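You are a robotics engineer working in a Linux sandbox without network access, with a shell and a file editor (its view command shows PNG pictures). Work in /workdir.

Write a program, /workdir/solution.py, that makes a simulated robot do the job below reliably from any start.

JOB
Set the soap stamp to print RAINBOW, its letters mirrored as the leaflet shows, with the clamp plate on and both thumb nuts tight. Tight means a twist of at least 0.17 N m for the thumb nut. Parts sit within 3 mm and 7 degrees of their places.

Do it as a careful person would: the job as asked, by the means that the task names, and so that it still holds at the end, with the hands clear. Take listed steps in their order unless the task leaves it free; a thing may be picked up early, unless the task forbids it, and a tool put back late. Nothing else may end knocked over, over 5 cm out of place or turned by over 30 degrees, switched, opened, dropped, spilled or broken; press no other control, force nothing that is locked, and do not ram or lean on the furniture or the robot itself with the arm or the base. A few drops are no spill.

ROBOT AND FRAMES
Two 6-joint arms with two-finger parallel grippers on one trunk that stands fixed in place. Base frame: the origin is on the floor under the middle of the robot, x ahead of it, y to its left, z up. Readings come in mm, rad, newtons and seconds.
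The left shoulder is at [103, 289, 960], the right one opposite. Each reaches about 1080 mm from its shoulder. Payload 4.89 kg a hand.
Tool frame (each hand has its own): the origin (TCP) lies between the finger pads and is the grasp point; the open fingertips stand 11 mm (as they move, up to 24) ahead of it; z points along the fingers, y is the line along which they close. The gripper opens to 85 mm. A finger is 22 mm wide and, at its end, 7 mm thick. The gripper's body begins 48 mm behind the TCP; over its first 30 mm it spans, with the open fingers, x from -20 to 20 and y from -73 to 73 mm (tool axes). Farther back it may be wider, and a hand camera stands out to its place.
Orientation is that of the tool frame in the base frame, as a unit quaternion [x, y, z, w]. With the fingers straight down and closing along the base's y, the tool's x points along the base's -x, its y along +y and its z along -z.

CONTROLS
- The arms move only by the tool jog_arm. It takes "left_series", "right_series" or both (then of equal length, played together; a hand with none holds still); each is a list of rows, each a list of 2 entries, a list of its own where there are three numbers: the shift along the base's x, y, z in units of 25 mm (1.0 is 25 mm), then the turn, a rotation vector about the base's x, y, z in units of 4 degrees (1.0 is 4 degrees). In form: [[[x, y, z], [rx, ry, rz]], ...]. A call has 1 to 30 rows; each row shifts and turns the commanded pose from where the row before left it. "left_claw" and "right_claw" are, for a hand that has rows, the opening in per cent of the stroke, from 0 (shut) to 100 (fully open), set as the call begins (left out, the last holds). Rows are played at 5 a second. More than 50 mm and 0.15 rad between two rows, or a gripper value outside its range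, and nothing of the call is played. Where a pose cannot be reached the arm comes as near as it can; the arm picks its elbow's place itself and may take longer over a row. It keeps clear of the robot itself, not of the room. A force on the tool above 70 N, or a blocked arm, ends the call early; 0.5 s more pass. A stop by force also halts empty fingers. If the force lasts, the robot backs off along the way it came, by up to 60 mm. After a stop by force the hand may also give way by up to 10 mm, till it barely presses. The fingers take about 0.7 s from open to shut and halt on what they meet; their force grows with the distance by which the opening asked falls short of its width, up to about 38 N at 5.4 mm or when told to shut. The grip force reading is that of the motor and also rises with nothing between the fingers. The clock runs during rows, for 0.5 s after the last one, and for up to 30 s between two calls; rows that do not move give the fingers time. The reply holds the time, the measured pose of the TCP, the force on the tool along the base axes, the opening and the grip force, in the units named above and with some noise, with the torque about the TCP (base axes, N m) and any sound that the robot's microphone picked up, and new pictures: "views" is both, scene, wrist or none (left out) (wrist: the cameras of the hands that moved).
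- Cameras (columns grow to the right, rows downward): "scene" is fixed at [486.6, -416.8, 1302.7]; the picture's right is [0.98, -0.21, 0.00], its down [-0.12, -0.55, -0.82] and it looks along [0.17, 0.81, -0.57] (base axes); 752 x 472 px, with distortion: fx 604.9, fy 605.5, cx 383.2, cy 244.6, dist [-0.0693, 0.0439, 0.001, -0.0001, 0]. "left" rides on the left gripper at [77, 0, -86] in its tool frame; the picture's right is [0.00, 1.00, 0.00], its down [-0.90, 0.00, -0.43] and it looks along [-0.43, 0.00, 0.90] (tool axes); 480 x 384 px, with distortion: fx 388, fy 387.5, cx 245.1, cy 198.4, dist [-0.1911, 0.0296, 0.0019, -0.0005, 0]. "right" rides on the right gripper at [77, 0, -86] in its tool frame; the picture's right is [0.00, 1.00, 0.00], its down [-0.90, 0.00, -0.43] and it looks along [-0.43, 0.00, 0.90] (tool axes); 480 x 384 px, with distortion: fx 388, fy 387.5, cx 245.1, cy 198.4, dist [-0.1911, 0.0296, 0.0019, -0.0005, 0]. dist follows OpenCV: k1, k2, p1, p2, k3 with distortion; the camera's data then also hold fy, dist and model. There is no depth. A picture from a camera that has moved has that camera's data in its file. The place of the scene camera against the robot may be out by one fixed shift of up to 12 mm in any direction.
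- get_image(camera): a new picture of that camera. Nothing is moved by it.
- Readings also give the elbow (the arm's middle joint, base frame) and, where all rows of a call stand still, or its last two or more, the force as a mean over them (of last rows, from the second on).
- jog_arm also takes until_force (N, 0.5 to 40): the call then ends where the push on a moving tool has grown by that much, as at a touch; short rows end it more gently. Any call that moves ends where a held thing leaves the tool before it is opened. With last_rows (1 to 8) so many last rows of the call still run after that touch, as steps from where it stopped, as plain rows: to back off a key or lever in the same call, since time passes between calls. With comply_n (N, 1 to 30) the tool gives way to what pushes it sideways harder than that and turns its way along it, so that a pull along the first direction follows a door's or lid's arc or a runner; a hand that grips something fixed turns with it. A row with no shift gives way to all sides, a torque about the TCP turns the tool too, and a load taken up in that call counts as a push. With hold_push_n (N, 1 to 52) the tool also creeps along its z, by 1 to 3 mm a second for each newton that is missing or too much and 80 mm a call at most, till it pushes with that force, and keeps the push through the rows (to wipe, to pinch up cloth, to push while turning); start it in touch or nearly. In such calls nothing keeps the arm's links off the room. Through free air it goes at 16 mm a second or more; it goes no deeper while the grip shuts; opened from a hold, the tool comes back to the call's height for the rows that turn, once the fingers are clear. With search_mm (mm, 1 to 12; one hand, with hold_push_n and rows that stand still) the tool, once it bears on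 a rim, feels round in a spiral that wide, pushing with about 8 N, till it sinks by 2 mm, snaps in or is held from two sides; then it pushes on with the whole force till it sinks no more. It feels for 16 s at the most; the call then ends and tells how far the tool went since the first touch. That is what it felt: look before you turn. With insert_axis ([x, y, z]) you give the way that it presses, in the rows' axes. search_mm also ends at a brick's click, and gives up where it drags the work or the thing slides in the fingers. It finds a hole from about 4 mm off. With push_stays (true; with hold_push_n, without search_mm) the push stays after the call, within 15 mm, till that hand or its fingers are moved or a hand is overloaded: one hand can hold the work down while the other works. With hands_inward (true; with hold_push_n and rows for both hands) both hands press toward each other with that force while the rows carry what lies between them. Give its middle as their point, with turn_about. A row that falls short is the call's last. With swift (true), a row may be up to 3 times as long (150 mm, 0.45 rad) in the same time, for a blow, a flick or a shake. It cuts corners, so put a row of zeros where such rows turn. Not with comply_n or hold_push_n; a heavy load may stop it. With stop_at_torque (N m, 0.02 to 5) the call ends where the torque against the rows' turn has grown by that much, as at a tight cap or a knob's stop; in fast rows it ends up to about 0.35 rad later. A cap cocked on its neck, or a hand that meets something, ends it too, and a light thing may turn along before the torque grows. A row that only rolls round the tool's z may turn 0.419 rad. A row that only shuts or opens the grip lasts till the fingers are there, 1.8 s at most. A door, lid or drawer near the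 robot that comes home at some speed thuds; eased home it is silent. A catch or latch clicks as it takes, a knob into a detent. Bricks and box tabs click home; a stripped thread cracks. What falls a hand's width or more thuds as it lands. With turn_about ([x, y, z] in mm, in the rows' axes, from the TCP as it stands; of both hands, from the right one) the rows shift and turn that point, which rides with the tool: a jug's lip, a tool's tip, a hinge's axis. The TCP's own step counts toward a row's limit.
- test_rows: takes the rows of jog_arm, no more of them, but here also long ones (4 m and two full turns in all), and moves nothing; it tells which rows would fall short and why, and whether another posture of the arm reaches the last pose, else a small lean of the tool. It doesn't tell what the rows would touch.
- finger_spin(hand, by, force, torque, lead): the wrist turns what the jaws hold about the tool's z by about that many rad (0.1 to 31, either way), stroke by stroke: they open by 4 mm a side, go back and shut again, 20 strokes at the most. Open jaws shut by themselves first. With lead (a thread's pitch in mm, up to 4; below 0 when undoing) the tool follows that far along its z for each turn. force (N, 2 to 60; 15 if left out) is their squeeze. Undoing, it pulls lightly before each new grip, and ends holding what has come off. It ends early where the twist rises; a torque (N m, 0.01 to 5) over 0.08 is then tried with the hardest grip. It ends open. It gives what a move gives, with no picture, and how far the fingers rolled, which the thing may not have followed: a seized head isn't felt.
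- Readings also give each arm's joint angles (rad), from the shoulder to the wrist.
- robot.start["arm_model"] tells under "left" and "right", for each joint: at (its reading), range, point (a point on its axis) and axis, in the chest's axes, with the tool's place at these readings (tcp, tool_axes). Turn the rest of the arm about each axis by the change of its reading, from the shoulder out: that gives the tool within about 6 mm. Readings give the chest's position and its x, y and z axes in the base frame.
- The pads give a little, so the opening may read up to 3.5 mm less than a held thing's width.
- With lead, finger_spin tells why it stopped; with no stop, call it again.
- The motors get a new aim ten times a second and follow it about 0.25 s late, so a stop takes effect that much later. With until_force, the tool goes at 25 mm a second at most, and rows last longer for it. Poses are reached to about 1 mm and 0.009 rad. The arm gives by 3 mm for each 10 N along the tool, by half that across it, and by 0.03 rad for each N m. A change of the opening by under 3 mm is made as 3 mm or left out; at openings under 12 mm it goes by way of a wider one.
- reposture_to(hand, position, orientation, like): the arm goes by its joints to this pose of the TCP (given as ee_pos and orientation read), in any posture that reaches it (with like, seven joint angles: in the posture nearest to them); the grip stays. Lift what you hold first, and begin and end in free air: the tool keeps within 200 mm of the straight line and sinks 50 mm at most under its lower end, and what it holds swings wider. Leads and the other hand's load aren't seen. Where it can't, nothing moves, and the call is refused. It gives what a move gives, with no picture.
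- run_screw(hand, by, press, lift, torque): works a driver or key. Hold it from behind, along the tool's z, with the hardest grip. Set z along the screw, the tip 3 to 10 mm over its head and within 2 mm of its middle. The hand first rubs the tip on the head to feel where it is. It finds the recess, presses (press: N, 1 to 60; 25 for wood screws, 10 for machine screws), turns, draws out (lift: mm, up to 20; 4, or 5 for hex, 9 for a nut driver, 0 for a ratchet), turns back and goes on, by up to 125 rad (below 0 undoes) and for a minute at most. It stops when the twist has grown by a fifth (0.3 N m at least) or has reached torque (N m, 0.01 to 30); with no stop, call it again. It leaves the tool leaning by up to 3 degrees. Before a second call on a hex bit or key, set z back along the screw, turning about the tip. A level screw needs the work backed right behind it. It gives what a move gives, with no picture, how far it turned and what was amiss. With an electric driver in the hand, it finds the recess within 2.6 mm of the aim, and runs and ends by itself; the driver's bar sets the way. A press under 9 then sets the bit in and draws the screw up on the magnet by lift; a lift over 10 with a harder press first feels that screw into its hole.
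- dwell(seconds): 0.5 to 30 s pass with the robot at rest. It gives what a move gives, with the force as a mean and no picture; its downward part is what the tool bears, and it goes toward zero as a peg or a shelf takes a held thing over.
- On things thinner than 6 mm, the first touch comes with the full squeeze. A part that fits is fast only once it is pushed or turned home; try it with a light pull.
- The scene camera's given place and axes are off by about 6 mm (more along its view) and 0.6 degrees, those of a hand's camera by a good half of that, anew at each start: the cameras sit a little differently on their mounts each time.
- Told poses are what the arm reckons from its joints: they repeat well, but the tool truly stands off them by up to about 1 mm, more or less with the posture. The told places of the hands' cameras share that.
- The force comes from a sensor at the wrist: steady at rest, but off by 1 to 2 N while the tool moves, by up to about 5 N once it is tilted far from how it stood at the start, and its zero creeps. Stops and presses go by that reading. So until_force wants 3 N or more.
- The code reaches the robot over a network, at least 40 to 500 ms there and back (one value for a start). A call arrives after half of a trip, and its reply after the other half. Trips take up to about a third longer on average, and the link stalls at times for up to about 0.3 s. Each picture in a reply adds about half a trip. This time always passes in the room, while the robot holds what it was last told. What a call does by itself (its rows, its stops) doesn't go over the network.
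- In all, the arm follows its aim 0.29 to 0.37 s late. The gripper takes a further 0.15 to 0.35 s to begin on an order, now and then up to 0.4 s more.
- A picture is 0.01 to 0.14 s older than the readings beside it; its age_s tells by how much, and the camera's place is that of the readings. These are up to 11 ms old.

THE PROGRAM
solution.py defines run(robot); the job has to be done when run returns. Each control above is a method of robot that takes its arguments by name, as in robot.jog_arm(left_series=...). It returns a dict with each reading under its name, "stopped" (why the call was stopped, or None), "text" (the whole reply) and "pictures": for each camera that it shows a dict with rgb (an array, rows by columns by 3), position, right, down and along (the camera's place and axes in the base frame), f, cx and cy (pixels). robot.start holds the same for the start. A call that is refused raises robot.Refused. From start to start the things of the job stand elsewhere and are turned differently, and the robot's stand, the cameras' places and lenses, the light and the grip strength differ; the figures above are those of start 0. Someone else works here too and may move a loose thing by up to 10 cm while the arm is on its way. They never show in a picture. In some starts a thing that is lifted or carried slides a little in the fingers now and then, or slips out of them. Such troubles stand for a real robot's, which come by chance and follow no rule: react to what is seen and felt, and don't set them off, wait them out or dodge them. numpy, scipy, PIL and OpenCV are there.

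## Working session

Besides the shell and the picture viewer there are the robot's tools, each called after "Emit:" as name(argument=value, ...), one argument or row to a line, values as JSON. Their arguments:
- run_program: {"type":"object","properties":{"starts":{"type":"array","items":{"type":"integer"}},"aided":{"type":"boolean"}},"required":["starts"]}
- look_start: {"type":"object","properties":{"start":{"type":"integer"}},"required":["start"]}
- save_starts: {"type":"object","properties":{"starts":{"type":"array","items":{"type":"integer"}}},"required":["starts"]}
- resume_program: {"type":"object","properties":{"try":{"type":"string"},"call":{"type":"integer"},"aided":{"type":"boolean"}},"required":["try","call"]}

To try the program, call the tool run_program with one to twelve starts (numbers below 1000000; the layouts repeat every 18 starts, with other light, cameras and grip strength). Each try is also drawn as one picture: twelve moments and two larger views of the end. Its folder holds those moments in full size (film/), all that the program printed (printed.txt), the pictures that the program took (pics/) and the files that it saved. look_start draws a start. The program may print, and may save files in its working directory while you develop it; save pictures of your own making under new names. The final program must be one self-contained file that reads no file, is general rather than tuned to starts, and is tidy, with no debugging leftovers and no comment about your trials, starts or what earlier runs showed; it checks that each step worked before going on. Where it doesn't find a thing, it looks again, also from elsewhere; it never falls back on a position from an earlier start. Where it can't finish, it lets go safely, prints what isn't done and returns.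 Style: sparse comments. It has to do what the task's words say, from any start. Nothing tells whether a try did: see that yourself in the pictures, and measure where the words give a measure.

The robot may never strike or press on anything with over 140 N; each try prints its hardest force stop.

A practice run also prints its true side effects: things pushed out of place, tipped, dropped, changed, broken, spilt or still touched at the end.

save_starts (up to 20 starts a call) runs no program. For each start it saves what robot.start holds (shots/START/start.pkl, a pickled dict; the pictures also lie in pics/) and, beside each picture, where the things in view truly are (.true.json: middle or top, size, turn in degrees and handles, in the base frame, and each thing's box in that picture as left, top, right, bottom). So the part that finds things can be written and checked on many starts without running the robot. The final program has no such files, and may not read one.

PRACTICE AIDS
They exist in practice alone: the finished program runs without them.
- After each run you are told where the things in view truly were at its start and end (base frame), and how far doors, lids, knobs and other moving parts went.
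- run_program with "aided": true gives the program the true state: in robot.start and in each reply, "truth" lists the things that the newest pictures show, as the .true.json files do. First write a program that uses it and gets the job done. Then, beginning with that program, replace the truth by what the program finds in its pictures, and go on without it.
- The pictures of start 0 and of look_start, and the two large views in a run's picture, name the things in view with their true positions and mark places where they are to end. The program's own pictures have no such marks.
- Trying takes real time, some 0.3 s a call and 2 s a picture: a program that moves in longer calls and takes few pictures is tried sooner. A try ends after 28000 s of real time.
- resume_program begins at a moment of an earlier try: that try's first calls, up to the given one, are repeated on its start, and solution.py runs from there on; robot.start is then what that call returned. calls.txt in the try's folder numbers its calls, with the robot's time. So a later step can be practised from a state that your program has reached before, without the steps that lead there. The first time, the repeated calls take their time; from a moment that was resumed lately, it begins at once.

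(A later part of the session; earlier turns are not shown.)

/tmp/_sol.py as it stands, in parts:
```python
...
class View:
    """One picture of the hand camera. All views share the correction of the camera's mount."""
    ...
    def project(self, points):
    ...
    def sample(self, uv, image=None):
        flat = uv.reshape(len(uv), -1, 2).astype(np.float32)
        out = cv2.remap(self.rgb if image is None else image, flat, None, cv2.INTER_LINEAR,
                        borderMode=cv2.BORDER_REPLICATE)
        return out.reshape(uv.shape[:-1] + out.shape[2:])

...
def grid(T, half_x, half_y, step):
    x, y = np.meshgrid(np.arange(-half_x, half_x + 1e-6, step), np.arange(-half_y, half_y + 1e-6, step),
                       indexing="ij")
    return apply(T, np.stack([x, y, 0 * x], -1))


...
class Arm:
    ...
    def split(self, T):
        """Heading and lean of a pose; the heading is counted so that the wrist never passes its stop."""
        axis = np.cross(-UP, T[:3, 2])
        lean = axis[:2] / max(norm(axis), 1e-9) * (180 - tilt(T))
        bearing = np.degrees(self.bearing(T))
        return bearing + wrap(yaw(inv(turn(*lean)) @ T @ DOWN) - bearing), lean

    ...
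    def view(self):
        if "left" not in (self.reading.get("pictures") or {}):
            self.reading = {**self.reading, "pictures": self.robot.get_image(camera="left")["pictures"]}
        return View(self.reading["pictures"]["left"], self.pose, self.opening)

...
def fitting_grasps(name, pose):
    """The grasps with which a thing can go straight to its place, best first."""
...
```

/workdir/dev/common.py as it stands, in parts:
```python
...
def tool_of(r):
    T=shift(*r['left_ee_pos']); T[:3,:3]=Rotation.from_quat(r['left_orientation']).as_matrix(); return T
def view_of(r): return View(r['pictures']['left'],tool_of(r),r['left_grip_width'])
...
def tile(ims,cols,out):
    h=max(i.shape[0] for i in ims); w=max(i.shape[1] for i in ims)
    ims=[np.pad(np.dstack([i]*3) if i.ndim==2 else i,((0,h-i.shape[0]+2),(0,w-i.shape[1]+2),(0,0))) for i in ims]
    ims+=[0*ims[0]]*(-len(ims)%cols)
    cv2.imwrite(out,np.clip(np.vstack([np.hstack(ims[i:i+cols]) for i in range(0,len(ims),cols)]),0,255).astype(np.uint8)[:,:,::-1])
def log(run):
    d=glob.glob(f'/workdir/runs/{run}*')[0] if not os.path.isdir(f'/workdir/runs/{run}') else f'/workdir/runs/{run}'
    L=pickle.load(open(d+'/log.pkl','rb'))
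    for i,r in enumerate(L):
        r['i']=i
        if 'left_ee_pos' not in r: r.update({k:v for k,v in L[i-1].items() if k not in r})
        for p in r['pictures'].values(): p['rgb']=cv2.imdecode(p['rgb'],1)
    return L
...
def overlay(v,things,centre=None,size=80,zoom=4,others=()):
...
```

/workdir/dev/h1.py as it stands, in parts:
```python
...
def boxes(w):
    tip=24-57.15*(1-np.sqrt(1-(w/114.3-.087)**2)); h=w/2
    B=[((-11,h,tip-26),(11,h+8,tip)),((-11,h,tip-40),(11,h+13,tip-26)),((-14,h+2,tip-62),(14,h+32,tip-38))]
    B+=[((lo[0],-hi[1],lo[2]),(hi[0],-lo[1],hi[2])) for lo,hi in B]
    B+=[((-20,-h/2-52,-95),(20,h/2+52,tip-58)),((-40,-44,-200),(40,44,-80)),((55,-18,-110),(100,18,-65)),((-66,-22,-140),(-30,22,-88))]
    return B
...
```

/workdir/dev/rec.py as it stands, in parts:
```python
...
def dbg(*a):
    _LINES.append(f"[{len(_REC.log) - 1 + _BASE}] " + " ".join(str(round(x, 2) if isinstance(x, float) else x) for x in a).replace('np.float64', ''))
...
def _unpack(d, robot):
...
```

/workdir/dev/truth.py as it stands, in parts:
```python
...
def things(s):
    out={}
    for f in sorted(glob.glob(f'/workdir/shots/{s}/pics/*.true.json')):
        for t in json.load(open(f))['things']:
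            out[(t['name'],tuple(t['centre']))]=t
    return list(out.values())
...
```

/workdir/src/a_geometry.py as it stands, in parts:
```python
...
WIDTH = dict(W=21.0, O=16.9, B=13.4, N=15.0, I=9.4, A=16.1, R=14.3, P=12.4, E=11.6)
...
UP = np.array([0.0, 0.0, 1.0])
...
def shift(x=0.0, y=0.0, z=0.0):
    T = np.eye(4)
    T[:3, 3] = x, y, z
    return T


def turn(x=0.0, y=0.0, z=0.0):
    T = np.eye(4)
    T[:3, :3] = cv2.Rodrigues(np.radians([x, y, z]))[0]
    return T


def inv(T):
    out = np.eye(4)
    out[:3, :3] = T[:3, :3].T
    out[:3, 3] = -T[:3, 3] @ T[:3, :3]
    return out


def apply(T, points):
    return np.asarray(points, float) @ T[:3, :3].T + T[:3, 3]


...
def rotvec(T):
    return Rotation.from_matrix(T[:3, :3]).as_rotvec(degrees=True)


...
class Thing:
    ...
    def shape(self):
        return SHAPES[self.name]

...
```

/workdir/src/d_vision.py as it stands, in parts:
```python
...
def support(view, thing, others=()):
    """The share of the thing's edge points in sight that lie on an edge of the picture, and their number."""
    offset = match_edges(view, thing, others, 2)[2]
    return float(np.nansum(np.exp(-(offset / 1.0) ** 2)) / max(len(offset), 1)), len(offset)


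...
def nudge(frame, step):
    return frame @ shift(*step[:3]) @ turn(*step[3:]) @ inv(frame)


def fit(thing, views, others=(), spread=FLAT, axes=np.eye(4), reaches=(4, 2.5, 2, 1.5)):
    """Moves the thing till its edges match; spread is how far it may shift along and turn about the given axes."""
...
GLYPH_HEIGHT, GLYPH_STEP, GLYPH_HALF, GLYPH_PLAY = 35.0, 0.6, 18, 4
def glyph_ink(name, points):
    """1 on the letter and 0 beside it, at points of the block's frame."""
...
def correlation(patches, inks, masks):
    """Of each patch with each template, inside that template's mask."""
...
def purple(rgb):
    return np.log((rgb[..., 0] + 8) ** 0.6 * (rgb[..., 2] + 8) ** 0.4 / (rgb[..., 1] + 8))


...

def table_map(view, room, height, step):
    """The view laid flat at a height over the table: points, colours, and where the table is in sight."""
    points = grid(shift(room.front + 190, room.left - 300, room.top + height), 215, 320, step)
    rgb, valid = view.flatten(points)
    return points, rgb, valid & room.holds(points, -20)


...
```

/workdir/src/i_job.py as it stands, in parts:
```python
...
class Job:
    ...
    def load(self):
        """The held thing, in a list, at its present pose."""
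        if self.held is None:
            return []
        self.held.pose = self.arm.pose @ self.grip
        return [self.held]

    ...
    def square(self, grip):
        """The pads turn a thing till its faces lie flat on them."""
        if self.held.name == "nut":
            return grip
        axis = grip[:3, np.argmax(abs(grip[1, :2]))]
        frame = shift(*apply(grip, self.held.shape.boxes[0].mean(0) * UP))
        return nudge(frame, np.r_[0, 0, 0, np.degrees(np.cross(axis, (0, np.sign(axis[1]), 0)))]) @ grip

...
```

Emit:
run_program(
  starts=[65,57,64,68,70,71,56,63],
)

```text
start 65: the program ran to its end; ended at 503 s after 257 calls; force stops 0; side effects: st a is still touched; picture: runs/014_start65/film.png
truly, at the start (base frame, mm): stamp holder middle [703.0, 391.0, 758.0], turned 116.0 degrees; w letter block middle [535.0, 409.0, 758.0], turned 93.0 degrees; o letter block middle [611.0, 156.0, 758.0], turned -86.0 degrees; b letter block middle [783.0, 183.0, 758.0], turned -176.0 degrees; n letter block middle [535.0, 254.0, 758.0], turned -114.0 degrees; i letter block middle [597.0, 349.0, 758.0], turned -84.0 degrees; a letter block middle [622.0, 69.0, 758.0], turned 10.0 degrees; r letter block middle [640.0, -17.0, 758.0], turned 179.0 degrees; clamp plate middle [720.0, 126.0, 758.0], turned -82.0 degrees; thumb nut middle [556.0, 40.0, 747.0], turned -4.0 degrees; thumb nut middle [575.0, 205.0, 747.0], turned 90.0 degrees; e letter block middle [536.0, 158.0, 758.0], turned -88.0 degrees; lid middle [818.0, -112.0, 845.0], turned -40.0 degrees; p letter block middle [543.0, 346.0, 758.0], turned -87.0 degrees; purple dye bottle middle [767.0, -150.0, 805.0], turned -20.0 degrees; plate rest middle [720.0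, 126.0, 747.0], turned -82.0 degrees
truly, at the end (base frame, mm): stamp holder middle [724.0, 311.0, 758.0], turned 140.0 degrees; w letter block middle [690.0, 339.0, 770.0], turned -40.0 degrees; o letter block middle [705.0, 327.0, 770.0], turned 140.0 degrees; b letter block middle [717.0, 317.0, 770.0], turned -40.0 degrees; n letter block middle [728.0, 308.0, 770.0], turned 140.0 degrees; i letter block middle [738.0, 301.0, 770.0], turned 140.0 degrees; a letter block middle [749.0, 292.0, 782.0], turned -40.0 degrees; r letter block middle [640.0, -17.0, 758.0], turned 179.0 degrees; clamp plate middle [720.0, 126.0, 758.0], turned -82.0 degrees; thumb nut middle [556.0, 40.0, 747.0], turned -4.0 degrees; thumb nut middle [575.0, 205.0, 747.0], turned 90.0 degrees; plate rest middle [720.0, 126.0, 747.0], turned -82.0 degrees; leaflet middle [957.0, 256.0, 873.0], turned -102.0 degrees; p letter block middle [543.0, 346.0, 758.0], turned -87.0 degrees; e letter block middle [536.0, 158.0, 758.0], turned -88.0 degrees; red dye bottle middle [818.0, -112.0, 805.0], turned -40.0 degrees
the letter W is not where it was; trying again
the holder is not where it was; trying again
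the holder is not where it was; trying again
the holder is not where it was; trying again
the holder is not where it was; trying again
the holder is not where it was; trying again
the holder is not where it was; trying again
not finished: the holder is not where it was

start 57: the program ran to its end; ended at 266 s after 111 calls; force stops 0; side effects: none; picture: runs/014_start57/film.png
truly, at the start (base frame, mm): stamp holder middle [704.0, 161.0, 758.0], turned -89.0 degrees; w letter block middle [623.0, 194.0, 758.0], turned -169.0 degrees; o letter block middle [694.0, 16.0, 758.0], turned 163.0 degrees; b letter block middle [631.0, 289.0, 758.0], turned -152.0 degrees; n letter block middle [827.0, 276.0, 758.0], turned -172.0 degrees; i letter block middle [647.0, 492.0, 758.0], turned 145.0 degrees; a letter block middle [782.0, 298.0, 758.0], turned 152.0 degrees; r letter block middle [789.0, 251.0, 758.0], turned -83.0 degrees; clamp plate middle [811.0, 111.0, 758.0], turned -91.0 degrees; thumb nut middle [662.0, 391.0, 747.0], turned -32.0 degrees; thumb nut middle [623.0, 22.0, 747.0], turned 16.0 degrees; lid middle [867.0, -150.0, 845.0], turned -20.0 degrees; p letter block middle [643.0, 346.0, 758.0], turned -87.0 degrees; purple dye bottle middle [867.0, -150.0, 805.0], turned -20.0 degrees; lid middle [918.0, -112.0, 845.0], turned -40.0 degrees; e letter block middle [636.0, 158.0, 758.0], turned -88.0 degrees
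truly, at the end (base frame, mm): stamp holder middle [704.0, 161.0, 758.0], turned -89.0 degrees; w letter block middle [704.0, 205.0, 770.0], turned -89.0 degrees; o letter block middle [703.0, 186.0, 770.0], turned -89.0 degrees; b letter block middle [704.0, 171.0, 770.0], turned -89.0 degrees; n letter block middle [704.0, 156.0, 770.0], turned -89.0 degrees; i letter block middle [647.0, 492.0, 758.0], turned 145.0 degrees; a letter block middle [782.0, 298.0, 758.0], turned 152.0 degrees; r letter block middle [789.0, 251.0, 758.0], turned -83.0 degrees; clamp plate middle [811.0, 111.0, 758.0], turned -91.0 degrees; thumb nut middle [662.0, 391.0, 747.0], turned -32.0 degrees; thumb nut middle [623.0, 22.0, 747.0], turned 16.0 degrees; p letter block middle [643.0, 346.0, 758.0], turned -87.0 degrees; e letter block middle [636.0, 158.0, 758.0], turned -88.0 degrees; plate rest middle [811.0, 111.0, 747.0], turned -91.0 degrees
the holder is not where it was; trying again
the letter I is not where it was; trying again
the letter I is not where it was; trying again
the letter I is not where it was; trying again
the letter I is not where it was; trying again
the letter I is not where it was; trying again
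the letter I is not where it was; trying again
not finished: the letter I is not where it was

start 64: the program ran to its end; ended at 217 s after 76 calls; force stops 0; side effects: none; picture: runs/014_start64/film.png
truly, at the start (base frame, mm): stamp holder middle [724.0, 168.0, 758.0], turned -89.0 degrees; w letter block middle [618.0, 309.0, 758.0], turned -116.0 degrees; o letter block middle [624.0, 71.0, 758.0], turned -102.0 degrees; b letter block middle [711.0, 342.0, 758.0], turned -149.0 degrees; n letter block middle [754.0, 542.0, 758.0], turned 6.0 degrees; i letter block middle [628.0, 111.0, 758.0], turned -165.0 degrees; a letter block middle [651.0, 450.0, 758.0], turned -81.0 degrees; r letter block middle [633.0, 152.0, 758.0], turned 180.0 degrees; clamp plate middle [806.0, 155.0, 758.0], turned -88.0 degrees; thumb nut middle [747.0, 389.0, 747.0], turned 104.0 degrees; thumb nut middle [696.0, 26.0, 747.0], turned -111.0 degrees; lid middle [867.0, -100.0, 845.0], turned -20.0 degrees; p letter block middle [643.0, 396.0, 758.0], turned -87.0 degrees; e letter block middle [636.0, 208.0, 758.0], turned -88.0 degrees; purple dye bottle middle [867.0, -100.0, 805.0], turned -20.0 degrees; lid middle [918.0, -62.0, 845.0], turned -40.0 degrees
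truly, at the end (base frame, mm): stamp holder middle [724.0, 168.0, 758.0], turned -89.0 degrees; w letter block middle [724.0, 212.0, 770.0], turned -89.0 degrees; o letter block middle [724.0, 193.0, 770.0], turned 91.0 degrees; b letter block middle [724.0, 178.0, 770.0], turned -90.0 degrees; n letter block middle [754.0, 542.0, 758.0], turned 6.0 degrees; i letter block middle [628.0, 111.0, 758.0], turned -165.0 degrees; a letter block middle [651.0, 450.0, 758.0], turned -81.0 degrees; r letter block middle [633.0, 152.0, 758.0], turned 180.0 degrees; clamp plate middle [806.0, 155.0, 758.0], turned -88.0 degrees; thumb nut middle [747.0, 389.0, 747.0], turned 104.0 degrees; thumb nut middle [696.0, 26.0, 747.0], turned -111.0 degrees; p letter block middle [643.0, 396.0, 758.0], turned -87.0 degrees; leaflet middle [1032.0, 336.0, 873.0], turned -74.0 degrees; e letter block middle [636.0, 208.0, 758.0], turned -88.0 degrees; plate rest middle [806.0, 155.0, 747.0], turned -88.0 degrees
the letter N is not where it was; trying again
the letter N is not where it was; trying again
the letter N is not where it was; trying again
the letter N is not where it was; trying again
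the letter N is not where it was; trying again
the letter N is not where it was; trying again
not finished: the letter N is not where it was

start 68: the program ran to its end; ended at 542 s after 206 calls; force stops 0; side effects: none; picture: runs/014_start68/film.png
truly, at the start (base frame, mm): stamp holder middle [636.0, 159.0, 758.0], turned -91.0 degrees; w letter block middle [712.0, 355.0, 758.0], turned 176.0 degrees; o letter block middle [574.0, 9.0, 758.0], turned 48.0 degrees; b letter block middle [822.0, 124.0, 758.0], turned 122.0 degrees; n letter block middle [531.0, 233.0, 758.0], turned 156.0 degrees; i letter block middle [591.0, 386.0, 758.0], turned -97.0 degrees; a letter block middle [598.0, 307.0, 758.0], turned -1.0 degrees; r letter block middle [793.0, 254.0, 758.0], turned 99.0 degrees; clamp plate middle [720.0, 90.0, 758.0], turned -100.0 degrees; thumb nut middle [616.0, 506.0, 747.0], turned 148.0 degrees; thumb nut middle [758.0, 320.0, 747.0], turned -107.0 degrees; p letter block middle [543.0, 346.0, 758.0], turned -87.0 degrees; lid middle [767.0, -150.0, 845.0], turned -20.0 degrees; lid middle [818.0, -112.0, 845.0], turned -40.0 degrees; purple dye bottle middle [767.0, -150.0, 805.0], turned -20.0 degrees; e letter block middle [536.0, 158.0, 758.0], turned -88.0 degrees
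truly, at the end (base frame, mm): stamp holder middle [635.0, 160.0, 758.0], turned -91.0 degrees; w letter block middle [636.0, 204.0, 770.0], turned -91.0 degrees; o letter block middle [636.0, 185.0, 770.0], turned 89.0 degrees; b letter block middle [636.0, 169.0, 770.0], turned -91.0 degrees; n letter block middle [636.0, 155.0, 770.0], turned -91.0 degrees; i letter block middle [636.0, 142.0, 770.0], turned -91.0 degrees; a letter block middle [635.0, 130.0, 770.0], turned -91.0 degrees; r letter block middle [635.0, 112.0, 770.0], turned -91.0 degrees; clamp plate middle [636.0, 159.0, 764.0], turned -91.0 degrees; thumb nut middle [616.0, 506.0, 747.0], turned 148.0 degrees; thumb nut middle [637.0, 248.0, 775.0], turned -50.0 degrees; e letter block middle [536.0, 158.0, 758.0], turned -88.0 degrees; plate rest middle [720.0, 90.0, 747.0], turned -100.0 degrees; leaflet middle [972.0, 212.0, 873.0], turned -92.0 degrees
the letter W is not where it was; trying again
the nut is not where it was; trying again
the nut is not where it was; trying again
the nut is not where it was; trying again
the nut is not where it was; trying again
the nut is not where it was; trying again
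the nut is not where it was; trying again
not finished: the nut is not where it was

start 70: the program crashed; ended at 124 s after 58 calls; force stops 0; side effects: st o is still touched; picture: runs/014_start70/film.png
truly, at the start (base frame, mm): stamp holder middle [623.0, 154.0, 758.0], turned -95.0 degrees; w letter block middle [558.0, 311.0, 758.0], turned -3.0 degrees; o letter block middle [553.0, 220.0, 758.0], turned 160.0 degrees; b letter block middle [805.0, 228.0, 758.0], turned 145.0 degrees; n letter block middle [808.0, 140.0, 758.0], turned 46.0 degrees; i letter block middle [763.0, 355.0, 758.0], turned -117.0 degrees; a letter block middle [530.0, 424.0, 758.0], turned 17.0 degrees; r letter block middle [542.0, 42.0, 758.0], turned -155.0 degrees; clamp plate middle [718.0, 119.0, 758.0], turned -86.0 degrees; thumb nut middle [688.0, 330.0, 747.0], turned 133.0 degrees; thumb nut middle [632.0, 488.0, 747.0], turned 124.0 degrees; e letter block middle [536.0, 158.0, 758.0], turned -88.0 degrees; p letter block middle [543.0, 346.0, 758.0], turned -87.0 degrees; lid middle [767.0, -150.0, 845.0], turned -20.0 degrees; plate rest middle [718.0, 119.0, 747.0], turned -86.0 degrees; lid middle [818.0, -112.0, 845.0], turned -40.0 degrees
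truly, at the end (base frame, mm): stamp holder middle [623.0, 154.0, 758.0], turned -95.0 degrees; w letter block middle [626.0, 198.0, 770.0], turned -95.0 degrees; o letter block middle [624.0, 176.0, 781.0], turned 86.0 degrees; n letter block middle [808.0, 140.0, 758.0], turned 46.0 degrees; i letter block middle [763.0, 355.0, 758.0], turned -117.0 degrees; a letter block middle [530.0, 424.0, 758.0], turned 17.0 degrees; r letter block middle [542.0, 42.0, 758.0], turned -155.0 degrees; clamp plate middle [718.0, 119.0, 758.0], turned -86.0 degrees; thumb nut middle [688.0, 330.0, 747.0], turned 133.0 degrees; e letter block middle [536.0, 158.0, 758.0], turned -88.0 degrees; plate rest middle [718.0, 119.0, 747.0], turned -86.0 degrees; p letter block middle [543.0, 346.0, 758.0], turned -87.0 degrees; leaflet middle [949.0, 277.0, 873.0], turned -91.0 degrees; red dye bottle middle [818.0, -112.0, 805.0], turned -40.0 degrees; lid middle [818.0, -112.0, 845.0], turned -40.0 degrees; purple dye bottle middle [767.0, -150.0, 805.0], turned -20.0 degrees
Traceback (most recent call last):
  File "solution.py", line 1456, in run
    else: _run(r)
          ~~~~^^^
  File "solution.py", line 1402, in run
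    job.assemble()
    ~~~~~~~~~~~~^^
  File "solution.py", line 1373, in assemble
    step(*arguments)
    ~~~~^^^^^^^^^^^^
  File "solution.py", line 1319, in set_letter
    self.sink(seat, RIM + 2, 3.5, offsets, (0.3, 1), 0.25)
    ~~~~~~~~~^^^^^^^^^^^^^^^^^^^^^^^^^^^^^^^^^^^^^^^^^^^^^
  File "solution.py", line 1285, in sink
    self.arm.settle(self.over(seat, clear, x, y), place(self.grip), weights, tolerance, tilts)
    ~~~~~~~~~~~~~~~^^^^^^^^^^^^^^^^^^^^^^^^^^^^^^^^^^^^^^^^^^^^^^^^^^^^^^^^^^^^^^^^^^^^^^^^^^^
  File "solution.py", line 759, in settle
    if self.jog([row(step + 3 * UP, rotation), STILL, row(-3 * UP), STILL]):
       ~~~~~~~~^^^^^^^^^^^^^^^^^^^^^^^^^^^^^^^^^^^^^^^^^^^^^^^^^^^^^^^^^^^^
  File "solution.py", line 701, in jog
    self.reading = self.robot.jog_arm(left_series=rows, **options)
                   ~~~~~~~~~~~~~~~~~~^^^^^^^^^^^^^^^^^^^^^^^^^^^^^
  File "solution.py", line 1417, in g
    r = f(**kw); s._add(name, kw, r); return r
Refused: row 1 steps farther than a row can; nothing moved

start 71: the program crashed; ended at 77 s after 33 calls; force stops 0; side effects: st o is still touched; picture: runs/014_start71/film.png
truly, at the start (base frame, mm): stamp holder middle [575.0, 238.0, 758.0], turned -102.0 degrees; w letter block middle [628.0, 455.0, 758.0], turned -150.0 degrees; o letter block middle [488.0, 581.0, 758.0], turned 141.0 degrees; b letter block middle [493.0, 439.0, 758.0], turned -103.0 degrees; n letter block middle [630.0, 645.0, 758.0], turned 149.0 degrees; i letter block middle [753.0, 266.0, 758.0], turned -146.0 degrees; a letter block middle [649.0, 395.0, 758.0], turned -22.0 degrees; r letter block middle [562.0, 410.0, 758.0], turned -141.0 degrees; clamp plate middle [684.0, 249.0, 758.0],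 turned -83.0 degrees; thumb nut middle [487.0, 198.0, 747.0], turned -125.0 degrees; thumb nut middle [544.0, 564.0, 747.0], turned 116.0 degrees; p letter block middle [493.0, 496.0, 758.0], turned -87.0 degrees; lid middle [717.0, 0.0, 845.0], turned -20.0 degrees; e letter block middle [486.0, 308.0, 758.0], turned -88.0 degrees; purple dye bottle middle [717.0, 0.0, 805.0], turned -20.0 degrees; lid middle [768.0, 38.0, 845.0], turned -40.0 degrees
truly, at the end (base frame, mm): stamp holder middle [575.0, 238.0, 758.0], turned -102.0 degrees; w letter block middle [584.0, 281.0, 770.0], turned -102.0 degrees; o letter block middle [580.0, 259.0, 781.0], turned -102.0 degrees; n letter block middle [630.0, 645.0, 758.0], turned 149.0 degrees; i letter block middle [753.0, 266.0, 758.0], turned -146.0 degrees; a letter block middle [649.0, 395.0, 758.0], turned -22.0 degrees; clamp plate middle [684.0, 249.0, 758.0], turned -83.0 degrees; thumb nut middle [487.0, 198.0, 747.0], turned -125.0 degrees; thumb nut middle [544.0, 564.0, 747.0], turned 116.0 degrees; e letter block middle [486.0, 308.0, 758.0], turned -88.0 degrees; plate rest middle [684.0, 249.0, 747.0], turned -83.0 degrees; p letter block middle [493.0, 496.0, 758.0], turned -87.0 degrees; red dye bottle middle [768.0, 38.0, 805.0], turned -40.0 degrees; purple dye bottle middle [717.0, 0.0, 805.0], turned -20.0 degrees; lid middle [768.0, 38.0, 845.0], turned -40.0 degrees; lid middle [717.0, 0.0, 845.0], turned -20.0 degrees
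Traceback (most recent call last):
  File "solution.py", line 1456, in run
    else: _run(r)
          ~~~~^^^
  File "solution.py", line 1402, in run
    job.assemble()
    ~~~~~~~~~~~~^^
  File "solution.py", line 1373, in assemble
    step(*arguments)
    ~~~~^^^^^^^^^^^^
  File "solution.py", line 1319, in set_letter
    self.sink(seat, RIM + 2, 3.5, offsets, (0.3, 1), 0.25)
    ~~~~~~~~~^^^^^^^^^^^^^^^^^^^^^^^^^^^^^^^^^^^^^^^^^^^^^
  File "solution.py", line 1285, in sink
    self.arm.settle(self.over(seat, clear, x, y), place(self.grip), weights, tolerance, tilts)
    ~~~~~~~~~~~~~~~^^^^^^^^^^^^^^^^^^^^^^^^^^^^^^^^^^^^^^^^^^^^^^^^^^^^^^^^^^^^^^^^^^^^^^^^^^^
  File "solution.py", line 759, in settle
    if self.jog([row(step + 3 * UP, rotation), STILL, row(-3 * UP), STILL]):
       ~~~~~~~~^^^^^^^^^^^^^^^^^^^^^^^^^^^^^^^^^^^^^^^^^^^^^^^^^^^^^^^^^^^^
  File "solution.py", line 701, in jog
    self.reading = self.robot.jog_arm(left_series=rows, **options)
                   ~~~~~~~~~~~~~~~~~~^^^^^^^^^^^^^^^^^^^^^^^^^^^^^
  File "solution.py", line 1417, in g
    r = f(**kw); s._add(name, kw, r); return r
Refused: row 1 steps farther than a row can; nothing moved

start 56: the program crashed; ended at 154 s after 70 calls; force stops 0; side effects: st b is still touched; picture: runs/014_start56/film.png
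truly, at the start (base frame, mm): stamp holder middle [719.0, 216.0, 758.0], turned -88.0 degrees; w letter block middle [764.0, 359.0, 758.0], turned 16.0 degrees; o letter block middle [765.0, 484.0, 758.0], turned -3.0 degrees; b letter block middle [681.0, 71.0, 758.0], turned 24.0 degrees; n letter block middle [640.0, 299.0, 758.0], turned -104.0 degrees; i letter block middle [912.0, 109.0, 758.0], turned 89.0 degrees; a letter block middle [717.0, 376.0, 758.0], turned 30.0 degrees; r letter block middle [638.0, 350.0, 758.0], turned -60.0 degrees; clamp plate middle [813.0, 197.0, 758.0], turned -86.0 degrees; thumb nut middle [923.0, 152.0, 747.0], turned 114.0 degrees; thumb nut middle [643.0, 151.0, 747.0], turned -96.0 degrees; e letter block middle [636.0, 208.0, 758.0], turned -88.0 degrees; p letter block middle [643.0, 396.0, 758.0], turned -87.0 degrees; lid middle [867.0, -100.0, 845.0], turned -20.0 degrees; purple dye bottle middle [867.0, -100.0, 805.0], turned -20.0 degrees; lid middle [918.0, -62.0, 845.0], turned -40.0 degrees
truly, at the end (base frame, mm): stamp holder middle [719.0, 216.0, 758.0], turned -88.0 degrees; w letter block middle [718.0, 260.0, 770.0], turned -88.0 degrees; o letter block middle [719.0, 241.0, 770.0], turned 92.0 degrees; b letter block middle [720.0, 223.0, 781.0], turned -88.0 degrees; n letter block middle [640.0, 299.0, 758.0], turned -104.0 degrees; i letter block middle [912.0, 109.0, 758.0], turned 89.0 degrees; a letter block middle [717.0, 376.0, 758.0], turned 30.0 degrees; r letter block middle [638.0, 350.0, 758.0], turned -60.0 degrees; clamp plate middle [813.0, 197.0, 758.0], turned -86.0 degrees; thumb nut middle [923.0, 152.0, 747.0], turned 114.0 degrees; thumb nut middle [643.0, 151.0, 747.0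], turned -96.0 degrees; e letter block middle [636.0, 208.0, 758.0], turned -88.0 degrees; plate rest middle [813.0, 197.0, 747.0], turned -86.0 degrees; p letter block middle [643.0, 396.0, 758.0], turned -87.0 degrees; red dye bottle middle [918.0, -62.0, 805.0], turned -40.0 degrees; lid middle [918.0, -62.0, 845.0], turned -40.0 degrees
Traceback (most recent call last):
  File "solution.py", line 1456, in run
    else: _run(r)
          ~~~~^^^
  File "solution.py", line 1402, in run
    job.assemble()
    ~~~~~~~~~~~~^^
  File "solution.py", line 1373, in assemble
    step(*arguments)
    ~~~~^^^^^^^^^^^^
  File "solution.py", line 1319, in set_letter
    self.sink(seat, RIM + 2, 3.5, offsets, (0.3, 1), 0.25)
    ~~~~~~~~~^^^^^^^^^^^^^^^^^^^^^^^^^^^^^^^^^^^^^^^^^^^^^
  File "solution.py", line 1285, in sink
    self.arm.settle(self.over(seat, clear, x, y), place(self.grip), weights, tolerance, tilts)
    ~~~~~~~~~~~~~~~^^^^^^^^^^^^^^^^^^^^^^^^^^^^^^^^^^^^^^^^^^^^^^^^^^^^^^^^^^^^^^^^^^^^^^^^^^^
  File "solution.py", line 759, in settle
    if self.jog([row(step + 3 * UP, rotation), STILL, row(-3 * UP), STILL]):
       ~~~~~~~~^^^^^^^^^^^^^^^^^^^^^^^^^^^^^^^^^^^^^^^^^^^^^^^^^^^^^^^^^^^^
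  File "solution.py", line 701, in jog
    self.reading = self.robot.jog_arm(left_series=rows, **options)
                   ~~~~~~~~~~~~~~~~~~^^^^^^^^^^^^^^^^^^^^^^^^^^^^^
  File "solution.py", line 1417, in g
    r = f(**kw); s._add(name, kw, r); return r
Refused: row 1 steps farther than a row can; nothing moved

start 63: the program ran to its end; ended at 75 s after 23 calls; force stops 0; side effects: none; picture: runs/014_start63/film.png
truly, at the start (base frame, mm): stamp holder middle [825.0, 125.0, 758.0], turned -90.0 degrees; w letter block middle [711.0, 448.0, 758.0], turned 20.0 degrees; o letter block middle [881.0, 240.0, 758.0], turned -9.0 degrees; b letter block middle [736.0, 27.0, 758.0], turned 86.0 degrees; n letter block middle [842.0, 322.0, 758.0], turned 166.0 degrees; i letter block middle [723.0, 120.0, 758.0], turned -107.0 degrees; a letter block middle [694.0, 357.0, 758.0], turned 93.0 degrees; r letter block middle [739.0, 72.0, 758.0], turned 74.0 degrees; clamp plate middle [945.0, 93.0, 758.0], turned -88.0 degrees; thumb nut middle [897.0, 389.0, 747.0], turned -175.0 degrees; thumb nut middle [931.0, 230.0, 747.0], turned -106.0 degrees; p letter block middle [743.0, 346.0, 758.0], turned -87.0 degrees; e letter block middle [736.0, 158.0, 758.0], turned -88.0 degrees
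truly, at the end (base frame, mm): stamp holder middle [825.0, 125.0, 758.0], turned -90.0 degrees; w letter block middle [711.0, 448.0, 758.0], turned 20.0 degrees; o letter block middle [881.0, 240.0, 758.0], turned -9.0 degrees; b letter block middle [736.0, 27.0, 758.0], turned 86.0 degrees; i letter block middle [723.0, 120.0, 758.0], turned -107.0 degrees; a letter block middle [694.0, 357.0, 758.0], turned 93.0 degrees; r letter block middle [739.0, 72.0, 758.0], turned 74.0 degrees; clamp plate middle [945.0, 93.0, 758.0], turned -88.0 degrees; thumb nut middle [897.0, 389.0, 747.0], turned -175.0 degrees; thumb nut middle [931.0, 230.0, 747.0], turned -106.0 degrees; p letter block middle [743.0, 346.0, 758.0], turned -87.0 degrees; e letter block middle [736.0, 158.0, 758.0], turned -88.0 degrees; plate rest middle [945.0, 93.0, 747.0], turned -88.0 degrees
the letter W is not where it was; trying again
the letter W is not where it was; trying again
the letter W is not where it was; trying again
the letter W is not where it was; trying again
the letter W is not where it was; trying again
the letter W is not where it was; trying again
not finished: the letter W is not where it was
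```

```bash
cd /workdir/runs && for s in 70 71 56; do echo == $s; tail -6 014_start$s/dbg.txt | cut -c1-150; done; echo == 65; grep -A12 'take A' 014_start65/dbg.txt | cut -c1-150; echo == 57; grep -B4 -A2 'TROUBLE the holder' 014_start57/dbg.txt | cut -c1-150; cat 014_start*/dbg.txt | grep ' grip' | awk '{print $3,$4,$5,$NF}' | sort -k2 -n | head -40 | tr '\n' ';'
```

```text
== 70
[53]   sink (0, 0.6) [-0.02  0.63  9.81] True [0.07 0.74 7.11] [-0.28 -0.32  0.1 ]
[54]   grip O 0.52 63 [ 0.07 -0.1   0.18] 0.15 7
[54]   grip O 0.54 63 [ 0.37 -0.1   0.34] 1.18 105
[57]   grip O 0.54 63 [-0.08  0.12  0.14] 0.08 7
[57]   grip O 0.56 69 [ 0.97  0.29 15.71] 13.17 105
[57]   refit holder 0.64 138 [-0.03  0.11] 0.13
== 71
[25] take O [488.77 580.51 739.98] 139 heading, lean ((139.4086703218639), array([-0.,  0.])) t 56.9
[30]   grip O 0.73 72 [-0.09 -0.32 -0.34] -0.22 7
[30]   refit holder 0.6 169 [-1.13  0.17] -0.46
[32]   grip O 0.53 72 [0.02 0.02 0.04] 0.3 7
[32]   grip O 0.6 71 [ 2.73 -0.05  3.46] 13.67 105
[32]   refit holder 0.53 128 [-0.43  0.22] 0.27
== 56
[63] take B [681.65  72.42 740.22] 23 heading, lean ((23.495138670548705), array([ 0., -0.])) t 137.9
[67]   grip B 0.78 65 [-0.05 -0.05  0.41] -0.16 7
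[67]   refit holder 0.61 167 [-0.75 -0.16] -0.18
[69]   grip B 0.55 65 [ 0.1   0.28 -1.14] -0.33 7
[69]   grip B 0.61 67 [3.81 0.25 2.46] 16.33 105
[69]   refit holder 0.56 126 [0.05 0.32] 0.1
== 65
[176] take A [621.23  68.95 740.33] 9 heading, lean ((8.774024133292116), array([ 0., -0.])) t 331.0
[180]   grip A 0.67 72 [-0.03 -0.41 -1.11] 0.07 7
[180]   refit holder 0.52 154 [-0.    0.08] 0.06
[182]   grip A 0.51 72 [ 0.04 -0.04  1.48] -0.38 7
[182]   grip A 0.68 62 [-2.18 -0.15  3.38] -2.58 105
[182]   refit holder 0.48 161 [0.67 0.09] 0.2
[182] TROUBLE the holder is not where it was [752.2 288.7 799.9] 17.9
[182] CHECKPOINT 5 t 344.9
[184]   grip A 0.51 47 [-0.17  0.67  2.46] 0.3 7
[184]   grip A 0.78 45 [0.2  0.61 0.28] 3.96 105
[187]   grip A 0.68 45 [-0.02  0.05 -0.01] 0.07 7
[190] locate holder 0.65 0.75 0 [723.61 311.2  740.33] -40.0
[191] take A [811.83 346.66 740.33] -41 heading, lean ((-41.421291846389906), array([ 0., -0.])) t 364.6
[195]   grip A 0.68 63 [-0.01 -0.18 -0.69] 0.14 7
[195]   refit holder 0.53 158 [-0.   0.5] 0.18
[197]   grip A 0.46 75 [ 0.02 -0.42  6.73] -0.44 7
[197]   grip A 0.59 60 [-4.27  0.51  5.69] -1.1 105
[197]   refit holder 0.49 161 [-0.37  0.09] 0.29
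[197] TROUBLE the holder is not where it was [751.5 288.8 800.1] 17.9
[197] CHECKPOINT 5 t 377.5
[199]   grip A 0.38 44 [-0.   -0.36 -0.22] 0.25 7
[199]   grip A 0.78 45 [ 2.62 -0.15 -2.76] 2.12 105
[202]   grip A 0.67 45 [-0.01 -0.24 -0.26] 0.17 7
[205] locate holder 0.66 0.75 0 [723.69 311.38 740.33] -40.0
[206] take A [811.68 346.52 740.33] -42 heading, lean ((-41.511143280715956), array([ 0., -0.])) t 397.0
[210]   grip A 0.71 72 [-0.03 -0.57  1.25] -0.09 7
[210]   refit holder 0.6 168 [-0.18  0.17] -0.02
[212]   grip A 0.6 72 [ 0.06  0.3  -0.12] -0.08 7
[212]   refit holder 0.5 162 [-0.12 -0.01] 0.39
[212] TROUBLE the holder is not where it was [751.8 287.9 802.9] 17.9
[212] CHECKPOINT 5 t 409.7
[214]   grip A 0.73 67 [0.07 0.06 0.92] 0.34 7
[217]   grip A 0.72 67 [-0.    0.26 -0.67] 0.06 7
[220] locate holder 0.66 0.73 0 [723.71 311.29 740.33] -40.0
[221] take A [812.86 345.83 740.33] -41 heading, lean ((-41.21910222570175), array([-0., -0.])) t 428.1
[225]   grip A 0.64 72 [-0.1  -0.5  -1.25] -0.09 7
[225]   refit holder 0.55 158 [-0.    0.26] 0.19
[227]   grip A 0.57 65 [-0.04  0.33  1.35] -0.28 7
[227]   refit holder 0.47 158 [0.04 0.22] 0.25
[227] TROUBLE the holder is not where it was [751.9 287.8 800.5] 17.9
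[227] CHECKPOINT 5 t 441.0
[229]   grip A 0.72 65 [-0.04 -0.05 -0.94] 0.22 7
[232]   grip A 0.76 65 [-0.2   0.07  0.97] -0.85 7
[235] locate holder 0.66 0.77 0 [723.98 311.38 740.33] -40.0
[236] take A [813.54 345.62 740.33] -41 heading, lean ((-40.71113977585055), array([ 0., -0.])) t 458.5
[240]   grip A 0.68 72 [-0.02 -0.42 -0.42] 0.16 7
[240]   refit holder 0.53 157 [-0.    0.14] 0.15
[242]   grip A 0.59 65 [0.05 0.2  0.62] -0.45 7
[242]   refit holder 0.46 159 [-0.35  0.13] 0.22
[242] TROUBLE the holder is not where it was [752.2 287.8 800.8] 17.9
[242] CHECKPOINT 5 t 471.6
[244]   grip A 0.72 72 [-0.2  -0.36 -0.6 ] -0.78 7
[247]   grip A 0.79 72 [ 0.07 -0.21  0.81] 0.16 7
[250] locate holder 0.65 0.74 0 [723.9  311.46 740.33] -40.0
[251] take A [813.21 346.32 740.33] -40 heading, lean ((-40.479046002633694), array([-0., -0.])) t 489.6
[255]   grip A 0.65 72 [-0.04 -0.45 -0.25] 0.06 7
[255]   refit holder 0.54 169 [-0.67  0.09] 0.15
[257]   grip A 0.57 72 [-0.02  0.03 -0.49] -0.42 7
[257]   refit holder 0.46 161 [0.55 0.02] 0.2
[257] TROUBLE the holder is not where it was [752.3 289.1 802.4] 17.9
== 57
[47]   grip B 0.69 44 [-0.02 -0.66 -0.4 ] 0.17 7
[47]   refit holder 0.64 173 [ 0.39 -0.48] -0.22
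[49]   grip B 0.68 44 [0.05 0.03 0.38] 0.24 7
[49]   refit holder 0.5 129 [ 0.12 -0.05] 0.34
[49] TROUBLE the holder is not where it was [703.6 162.  800.4] 18.0
[49] CHECKPOINT 2 t 123.7
[51]   grip B 0.68 43 [ 0.09 -0.2  -1.12] 1.37 7
A 0.38 44 7;B 0.39 28 7;A 0.46 75 7;B 0.5 63 7;A 0.51 47 7;A 0.51 72 7;O 0.51 71 7;O 0.52 63 7;B 0.53 71 7;B 0.53 72 105;O 0.53 65 7;O 0.53 72 7;O 0.54 63 105;O 0.54 63 7;B 0.55 65 7;O 0.55 63 105;O 0.56 69 105;A 0.57 65 7;A 0.57 72 7;B 0.57 65 7;B 0.57 65 7;N 0.57 29 7;N 0.57 65 7;O 0.57 71 7;A 0.58 63 7;N 0.58 28 7;N 0.58 29 7;O 0.58 49 7;O 0.58 63 7;O 0.58 63 7;R 0.58 46 7;A 0.59 60 105;A 0.59 65 7;A 0.6 72 7;B 0.6 63 105;I 0.6 42 7;N 0.6 45 7;O 0.6 45 7;O 0.6 49 7;O 0.6 71 105;
```

```bash
cd /workdir/dev && cat > g2.py <<'EOF'
from common import *
ims=[]
for run,i,name in (('014_start71',30,'O'),('014_start71',32,'O'),('014_start56',69,'B'),('014_start65',182,'A'),('014_start70',54,'O'),('014_start65',197,'A')):
    L=log(run); r=L[i]; View.mount=r['mount']; v=view_of(r); tool=v.tool
    best=None
    for g in fitting_grasps(name,shift(0,0,740)):
        t=Thing(name,tool@inv(g.tool)); s=support(v,t)[0]
        if best is None or s>best[0]: best=s,t
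    ims.append(overlay(v,[best[1]],best[1].middle,140,3))
tile(ims,3,'../view/a.png')
EOF
python3 g2.py
```

```text
(no output)
```

View /workdir/view/a.png

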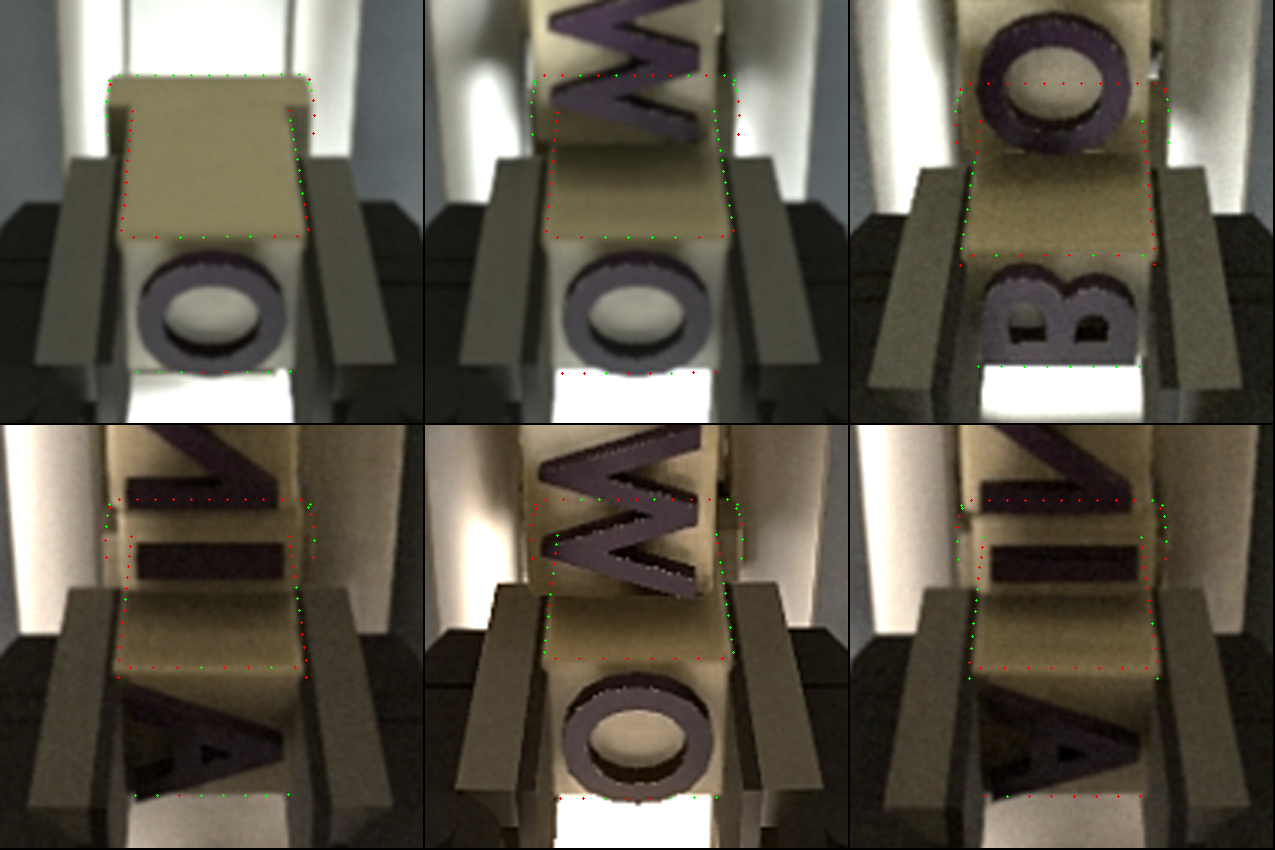

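```bash
cd /workdir && python3 - <<'EOF'
p='src/d_vision.py'; s=open(p).read()
s=s.replace('''def table_map(''','''def glyph_match(view, thing):
    """How well the top of a block shows its letter; 0 for other things."""
    if thing.name not in WIDTH:
        return 0.0
    points = grid(shift(z=GLYPH_HEIGHT), WIDTH[thing.name] / 2 - 0.4, 8.4, 0.6).reshape(-1, 3)
    rgb, ink = view.sample(view.project(apply(thing.pose, points)))[None], glyph_ink(thing.name, points)[None]
    return float(correlation(np.vstack([purple(rgb), -rgb[..., 1]]), ink, np.ones_like(ink)).mean())


def fit_held(thing, view, others):
    """Finds how a thing sits in the fingers: it may have slid down or swung between the pads. Returns its support."""
    start, results = thing.pose, []
    for drop, swing in product(np.arange(-4, 17, 2.0), (0, -8, 8, -16, 16)):
        thing.pose = shift(z=-drop) @ nudge(view.tool @ shift(z=14), (0, 0, 0, 0, swing, 0)) @ start
        fit(thing, [view], others, (0.25, 0.7, 2, 0.001, 1.2, 0.001), view.tool, (3, 2, 1.5))
        share, count = support(view, thing, others)
        score = share * count / (count + 5) + glyph_match(view, thing) - 0.012 * abs(swing) - 0.003 * abs(drop)
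        results.append((score, share, thing.pose))
    _, share, thing.pose = max(results, key=lambda result: result[0])
    return share


def table_map(''')
open(p,'w').write(s)
EOF
cd dev; cat > g3.py <<'EOF'
from common import *
import re
exec(open('rec.py').read().split('def checkpoint')[0].split('_BASE = 0')[1].split('def _pack')[0]*0+'def _unpack'+open('rec.py').read().split('def _unpack')[1].split('def checkpoint')[0])
from multiprocessing import Pool
def one(run):
    L=log(run); S=pickle.load(open(f'../runs/{run}/states.pkl','rb')); out=[]; seen=set(); take=None
    for line in open(f'../runs/{run}/dbg.txt'):
        m=re.match(r'\[(\d+)\] +(\w+) (\w+)',line); i=int(m[1]); 
        if m[2]=='take':
            p=np.array(re.search(r'take \w+ \[([^\]]*)\] (-?\d+)',line)[1].split(),float); a=float(re.search(r'take \w+ \[([^\]]*)\] (-?\d+)',line)[2])
            j=next(k for k in range(i+1,len(L)) if L[k]['call'][1].get('left_claw')==0)
            job=_unpack(S[max(k for k in S if k<=i)],None)
            t=Thing(m[3],shift(*p)@turn(z=a)); job.held=t; g=inv(tool_of(L[j]))@t.pose
            g[1,3]-=apply(g,t.shape.boxes[0].mean(0)*UP)[1]; grip=job.square(g); g0=grip
            others=job.scene.mounted+[job.scene.holder] if m[3]!='holder' else []
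        if m[2]=='grip' and i not in seen:
            seen.add(i); r=L[i]; View.mount=r['mount']; v=view_of(r)
            t.pose=v.tool@grip; t0=time.time(); s=fit_held(t,v,others); grip=inv(v.tool)@t.pose
            c=t.shape.boxes[0].mean(0)*UP
            out.append((run[-2:],i,t.name,round(s,2),round(glyph_match(v,t),2),*(apply(grip,c)-apply(g0,c)).round(1).tolist(),round(float(rotvec(grip@inv(g0))[1]),1),round(time.time()-t0,1)))
    return out
if __name__=='__main__':
    runs=sorted(os.path.basename(d) for a in sys.argv[1:] for d in glob.glob(f'../runs/{a}*'))
    R=sum(Pool(2).map(one,runs),[])
    A=np.array([r[3:] for r in R]); print(len(R),'median',np.median(A,0),'mad',np.median(abs(A-np.median(A,0)),0)*1.5, 'min',A.min(0))
    for r in R:
        if abs(r[5])>1 or abs(r[7])>1.3 or abs(r[8])>2.5 or r[3]<.55: print(*r)
EOF
OMP_NUM_THREADS=1 OPENBLAS_NUM_THREADS=1 python3 g3.py 013 014
```

```text
multiprocessing.pool.RemoteTraceback: 
"""
Traceback (most recent call last):
  File "/workdir/dev/g3.py", line 8, in one
    m=re.match(r'\[(\d+)\] +(\w+) (\w+)',line); i=int(m[1]);
                                                      ~^^^
TypeError: 'NoneType' object is not subscriptable
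"""

The above exception was the direct cause of the following exception:

Traceback (most recent call last):
  File "/workdir/dev/g3.py", line 24, in <module>
    R=sum(Pool(2).map(one,runs),[])
          ~~~~~~~~~~~^^^^^^^^^^
TypeError: 'NoneType' object is not subscriptable
```

```bash
cd /workdir/dev && sed -i "s/; i=int(m\[1\]); /\n        if not m: continue\n        i=int(m[1])/" g3.py && export OMP_NUM_THREADS=1 OPENBLAS_NUM_THREADS=1 && python3 g3.py 013 014 2>&1 | tail -70
```

```text
190 median [ 0.73  0.66  0.   -0.1  -0.1   0.1   0.3 ] mad [0.07 0.09 0.15 0.6  1.05 0.75 0.  ] min [ 0.49  0.   -1.4  -1.2  -2.1  -6.5   0.2 ]
40 33 O 0.82 0.83 0.1 -0.1 5.3 1.4 0.3
40 35 O 0.57 0.84 0.1 -0.5 5.1 1.2 0.3
40 68 O 0.79 0.83 0.3 -0.2 9.6 2.3 0.3
40 71 O 0.83 0.84 0.2 -0.2 9.3 2.6 0.3
40 74 O 0.72 0.84 0.2 -0.3 9.5 2.9 0.3
40 77 O 0.83 0.83 0.2 -0.2 9.7 2.5 0.3
41 49 O 0.8 0.7 -0.0 0.8 1.4 0.8 0.3
41 80 B 0.52 0.64 -0.1 -0.5 0.8 -0.6 0.3
41 150 plate 0.79 0.0 -0.3 -0.4 2.2 -0.0 0.6
42 30 O 0.75 0.83 -0.0 0.0 -2.0 -0.0 0.3
42 71 N 0.83 0.66 -0.9 -0.0 1.9 0.7 0.2
42 146 plate 0.79 0.0 0.1 0.5 2.5 0.8 0.7
43 12 W 0.77 0.65 -0.1 -0.1 -1.5 -1.0 0.2
43 60 N 0.49 0.52 0.0 -0.7 -0.2 0.4 0.3
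43 132 R 0.62 0.65 0.8 0.1 2.5 8.5 0.3
43 141 plate 0.77 0.0 -0.3 -0.0 2.5 0.5 0.6
56 28 O 0.87 0.65 -1.3 0.4 2.6 0.1 0.2
56 31 O 0.79 0.66 -1.3 0.4 2.7 -0.2 0.3
56 44 O 0.61 0.72 -0.0 0.4 1.7 0.9 0.3
56 47 O 0.65 0.71 -0.0 0.5 2.1 1.3 0.3
56 49 O 0.67 0.72 -0.1 0.5 2.6 1.5 0.3
56 52 O 0.68 0.71 -0.1 0.5 2.5 1.4 0.3
57 77 N 0.72 0.72 -0.0 -0.6 2.1 0.8 0.3
57 79 N 0.74 0.75 0.0 -0.8 2.5 1.0 0.3
57 84 N 0.67 0.75 0.0 -0.7 1.9 0.7 0.2
57 87 N 0.73 0.76 0.1 -0.5 2.3 1.0 0.3
64 32 O 0.6 0.63 -0.2 0.5 -1.7 -0.7 0.3
65 82 O 0.62 0.55 0.0 1.1 -2.1 1.7 0.3
65 106 B 0.54 0.66 -0.0 -0.1 -1.4 -0.3 0.5
65 108 B 0.73 0.55 -0.1 -0.1 -2.1 -0.6 0.4
65 115 B 0.71 0.64 -0.1 0.1 -1.7 -0.5 0.3
65 118 B 0.71 0.6 -0.1 0.0 -1.6 -0.4 0.3
65 120 B 0.64 0.63 -0.1 0.0 -1.9 -0.5 0.3
65 154 I 0.6 0.58 0.0 0.1 3.6 0.7 0.3
65 156 I 0.75 0.53 -0.1 0.8 4.8 -0.7 0.3
65 160 I 0.75 0.47 -0.0 0.9 3.7 -0.4 0.3
65 163 I 0.72 0.59 0.0 1.0 3.8 1.1 0.3
65 166 I 0.76 0.47 -1.4 0.9 2.2 -6.5 0.3
65 169 I 0.72 0.56 -0.1 1.1 3.7 1.1 0.3
65 212 A 0.66 0.72 -0.1 -0.3 2.3 1.2 0.3
65 214 A 0.78 0.7 -0.0 -0.2 2.3 0.4 0.3
65 217 A 0.77 0.79 -0.0 0.1 1.6 0.3 0.3
65 225 A 0.69 0.72 -0.1 -0.5 -1.4 -0.1 0.3
68 55 B 0.69 0.56 0.6 -0.3 3.4 7.9 0.3
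68 81 N 0.74 0.61 -0.6 0.2 -1.1 -5.5 0.3
68 167 plate 0.75 0.0 0.0 0.1 2.3 -0.2 0.6
70 19 W 0.73 0.68 -0.4 0.1 1.6 -1.0 0.2
70 22 W 0.75 0.67 -0.5 -0.2 1.8 -1.3 0.2
70 25 W 0.71 0.68 -0.5 -0.2 1.4 -1.1 0.2
```

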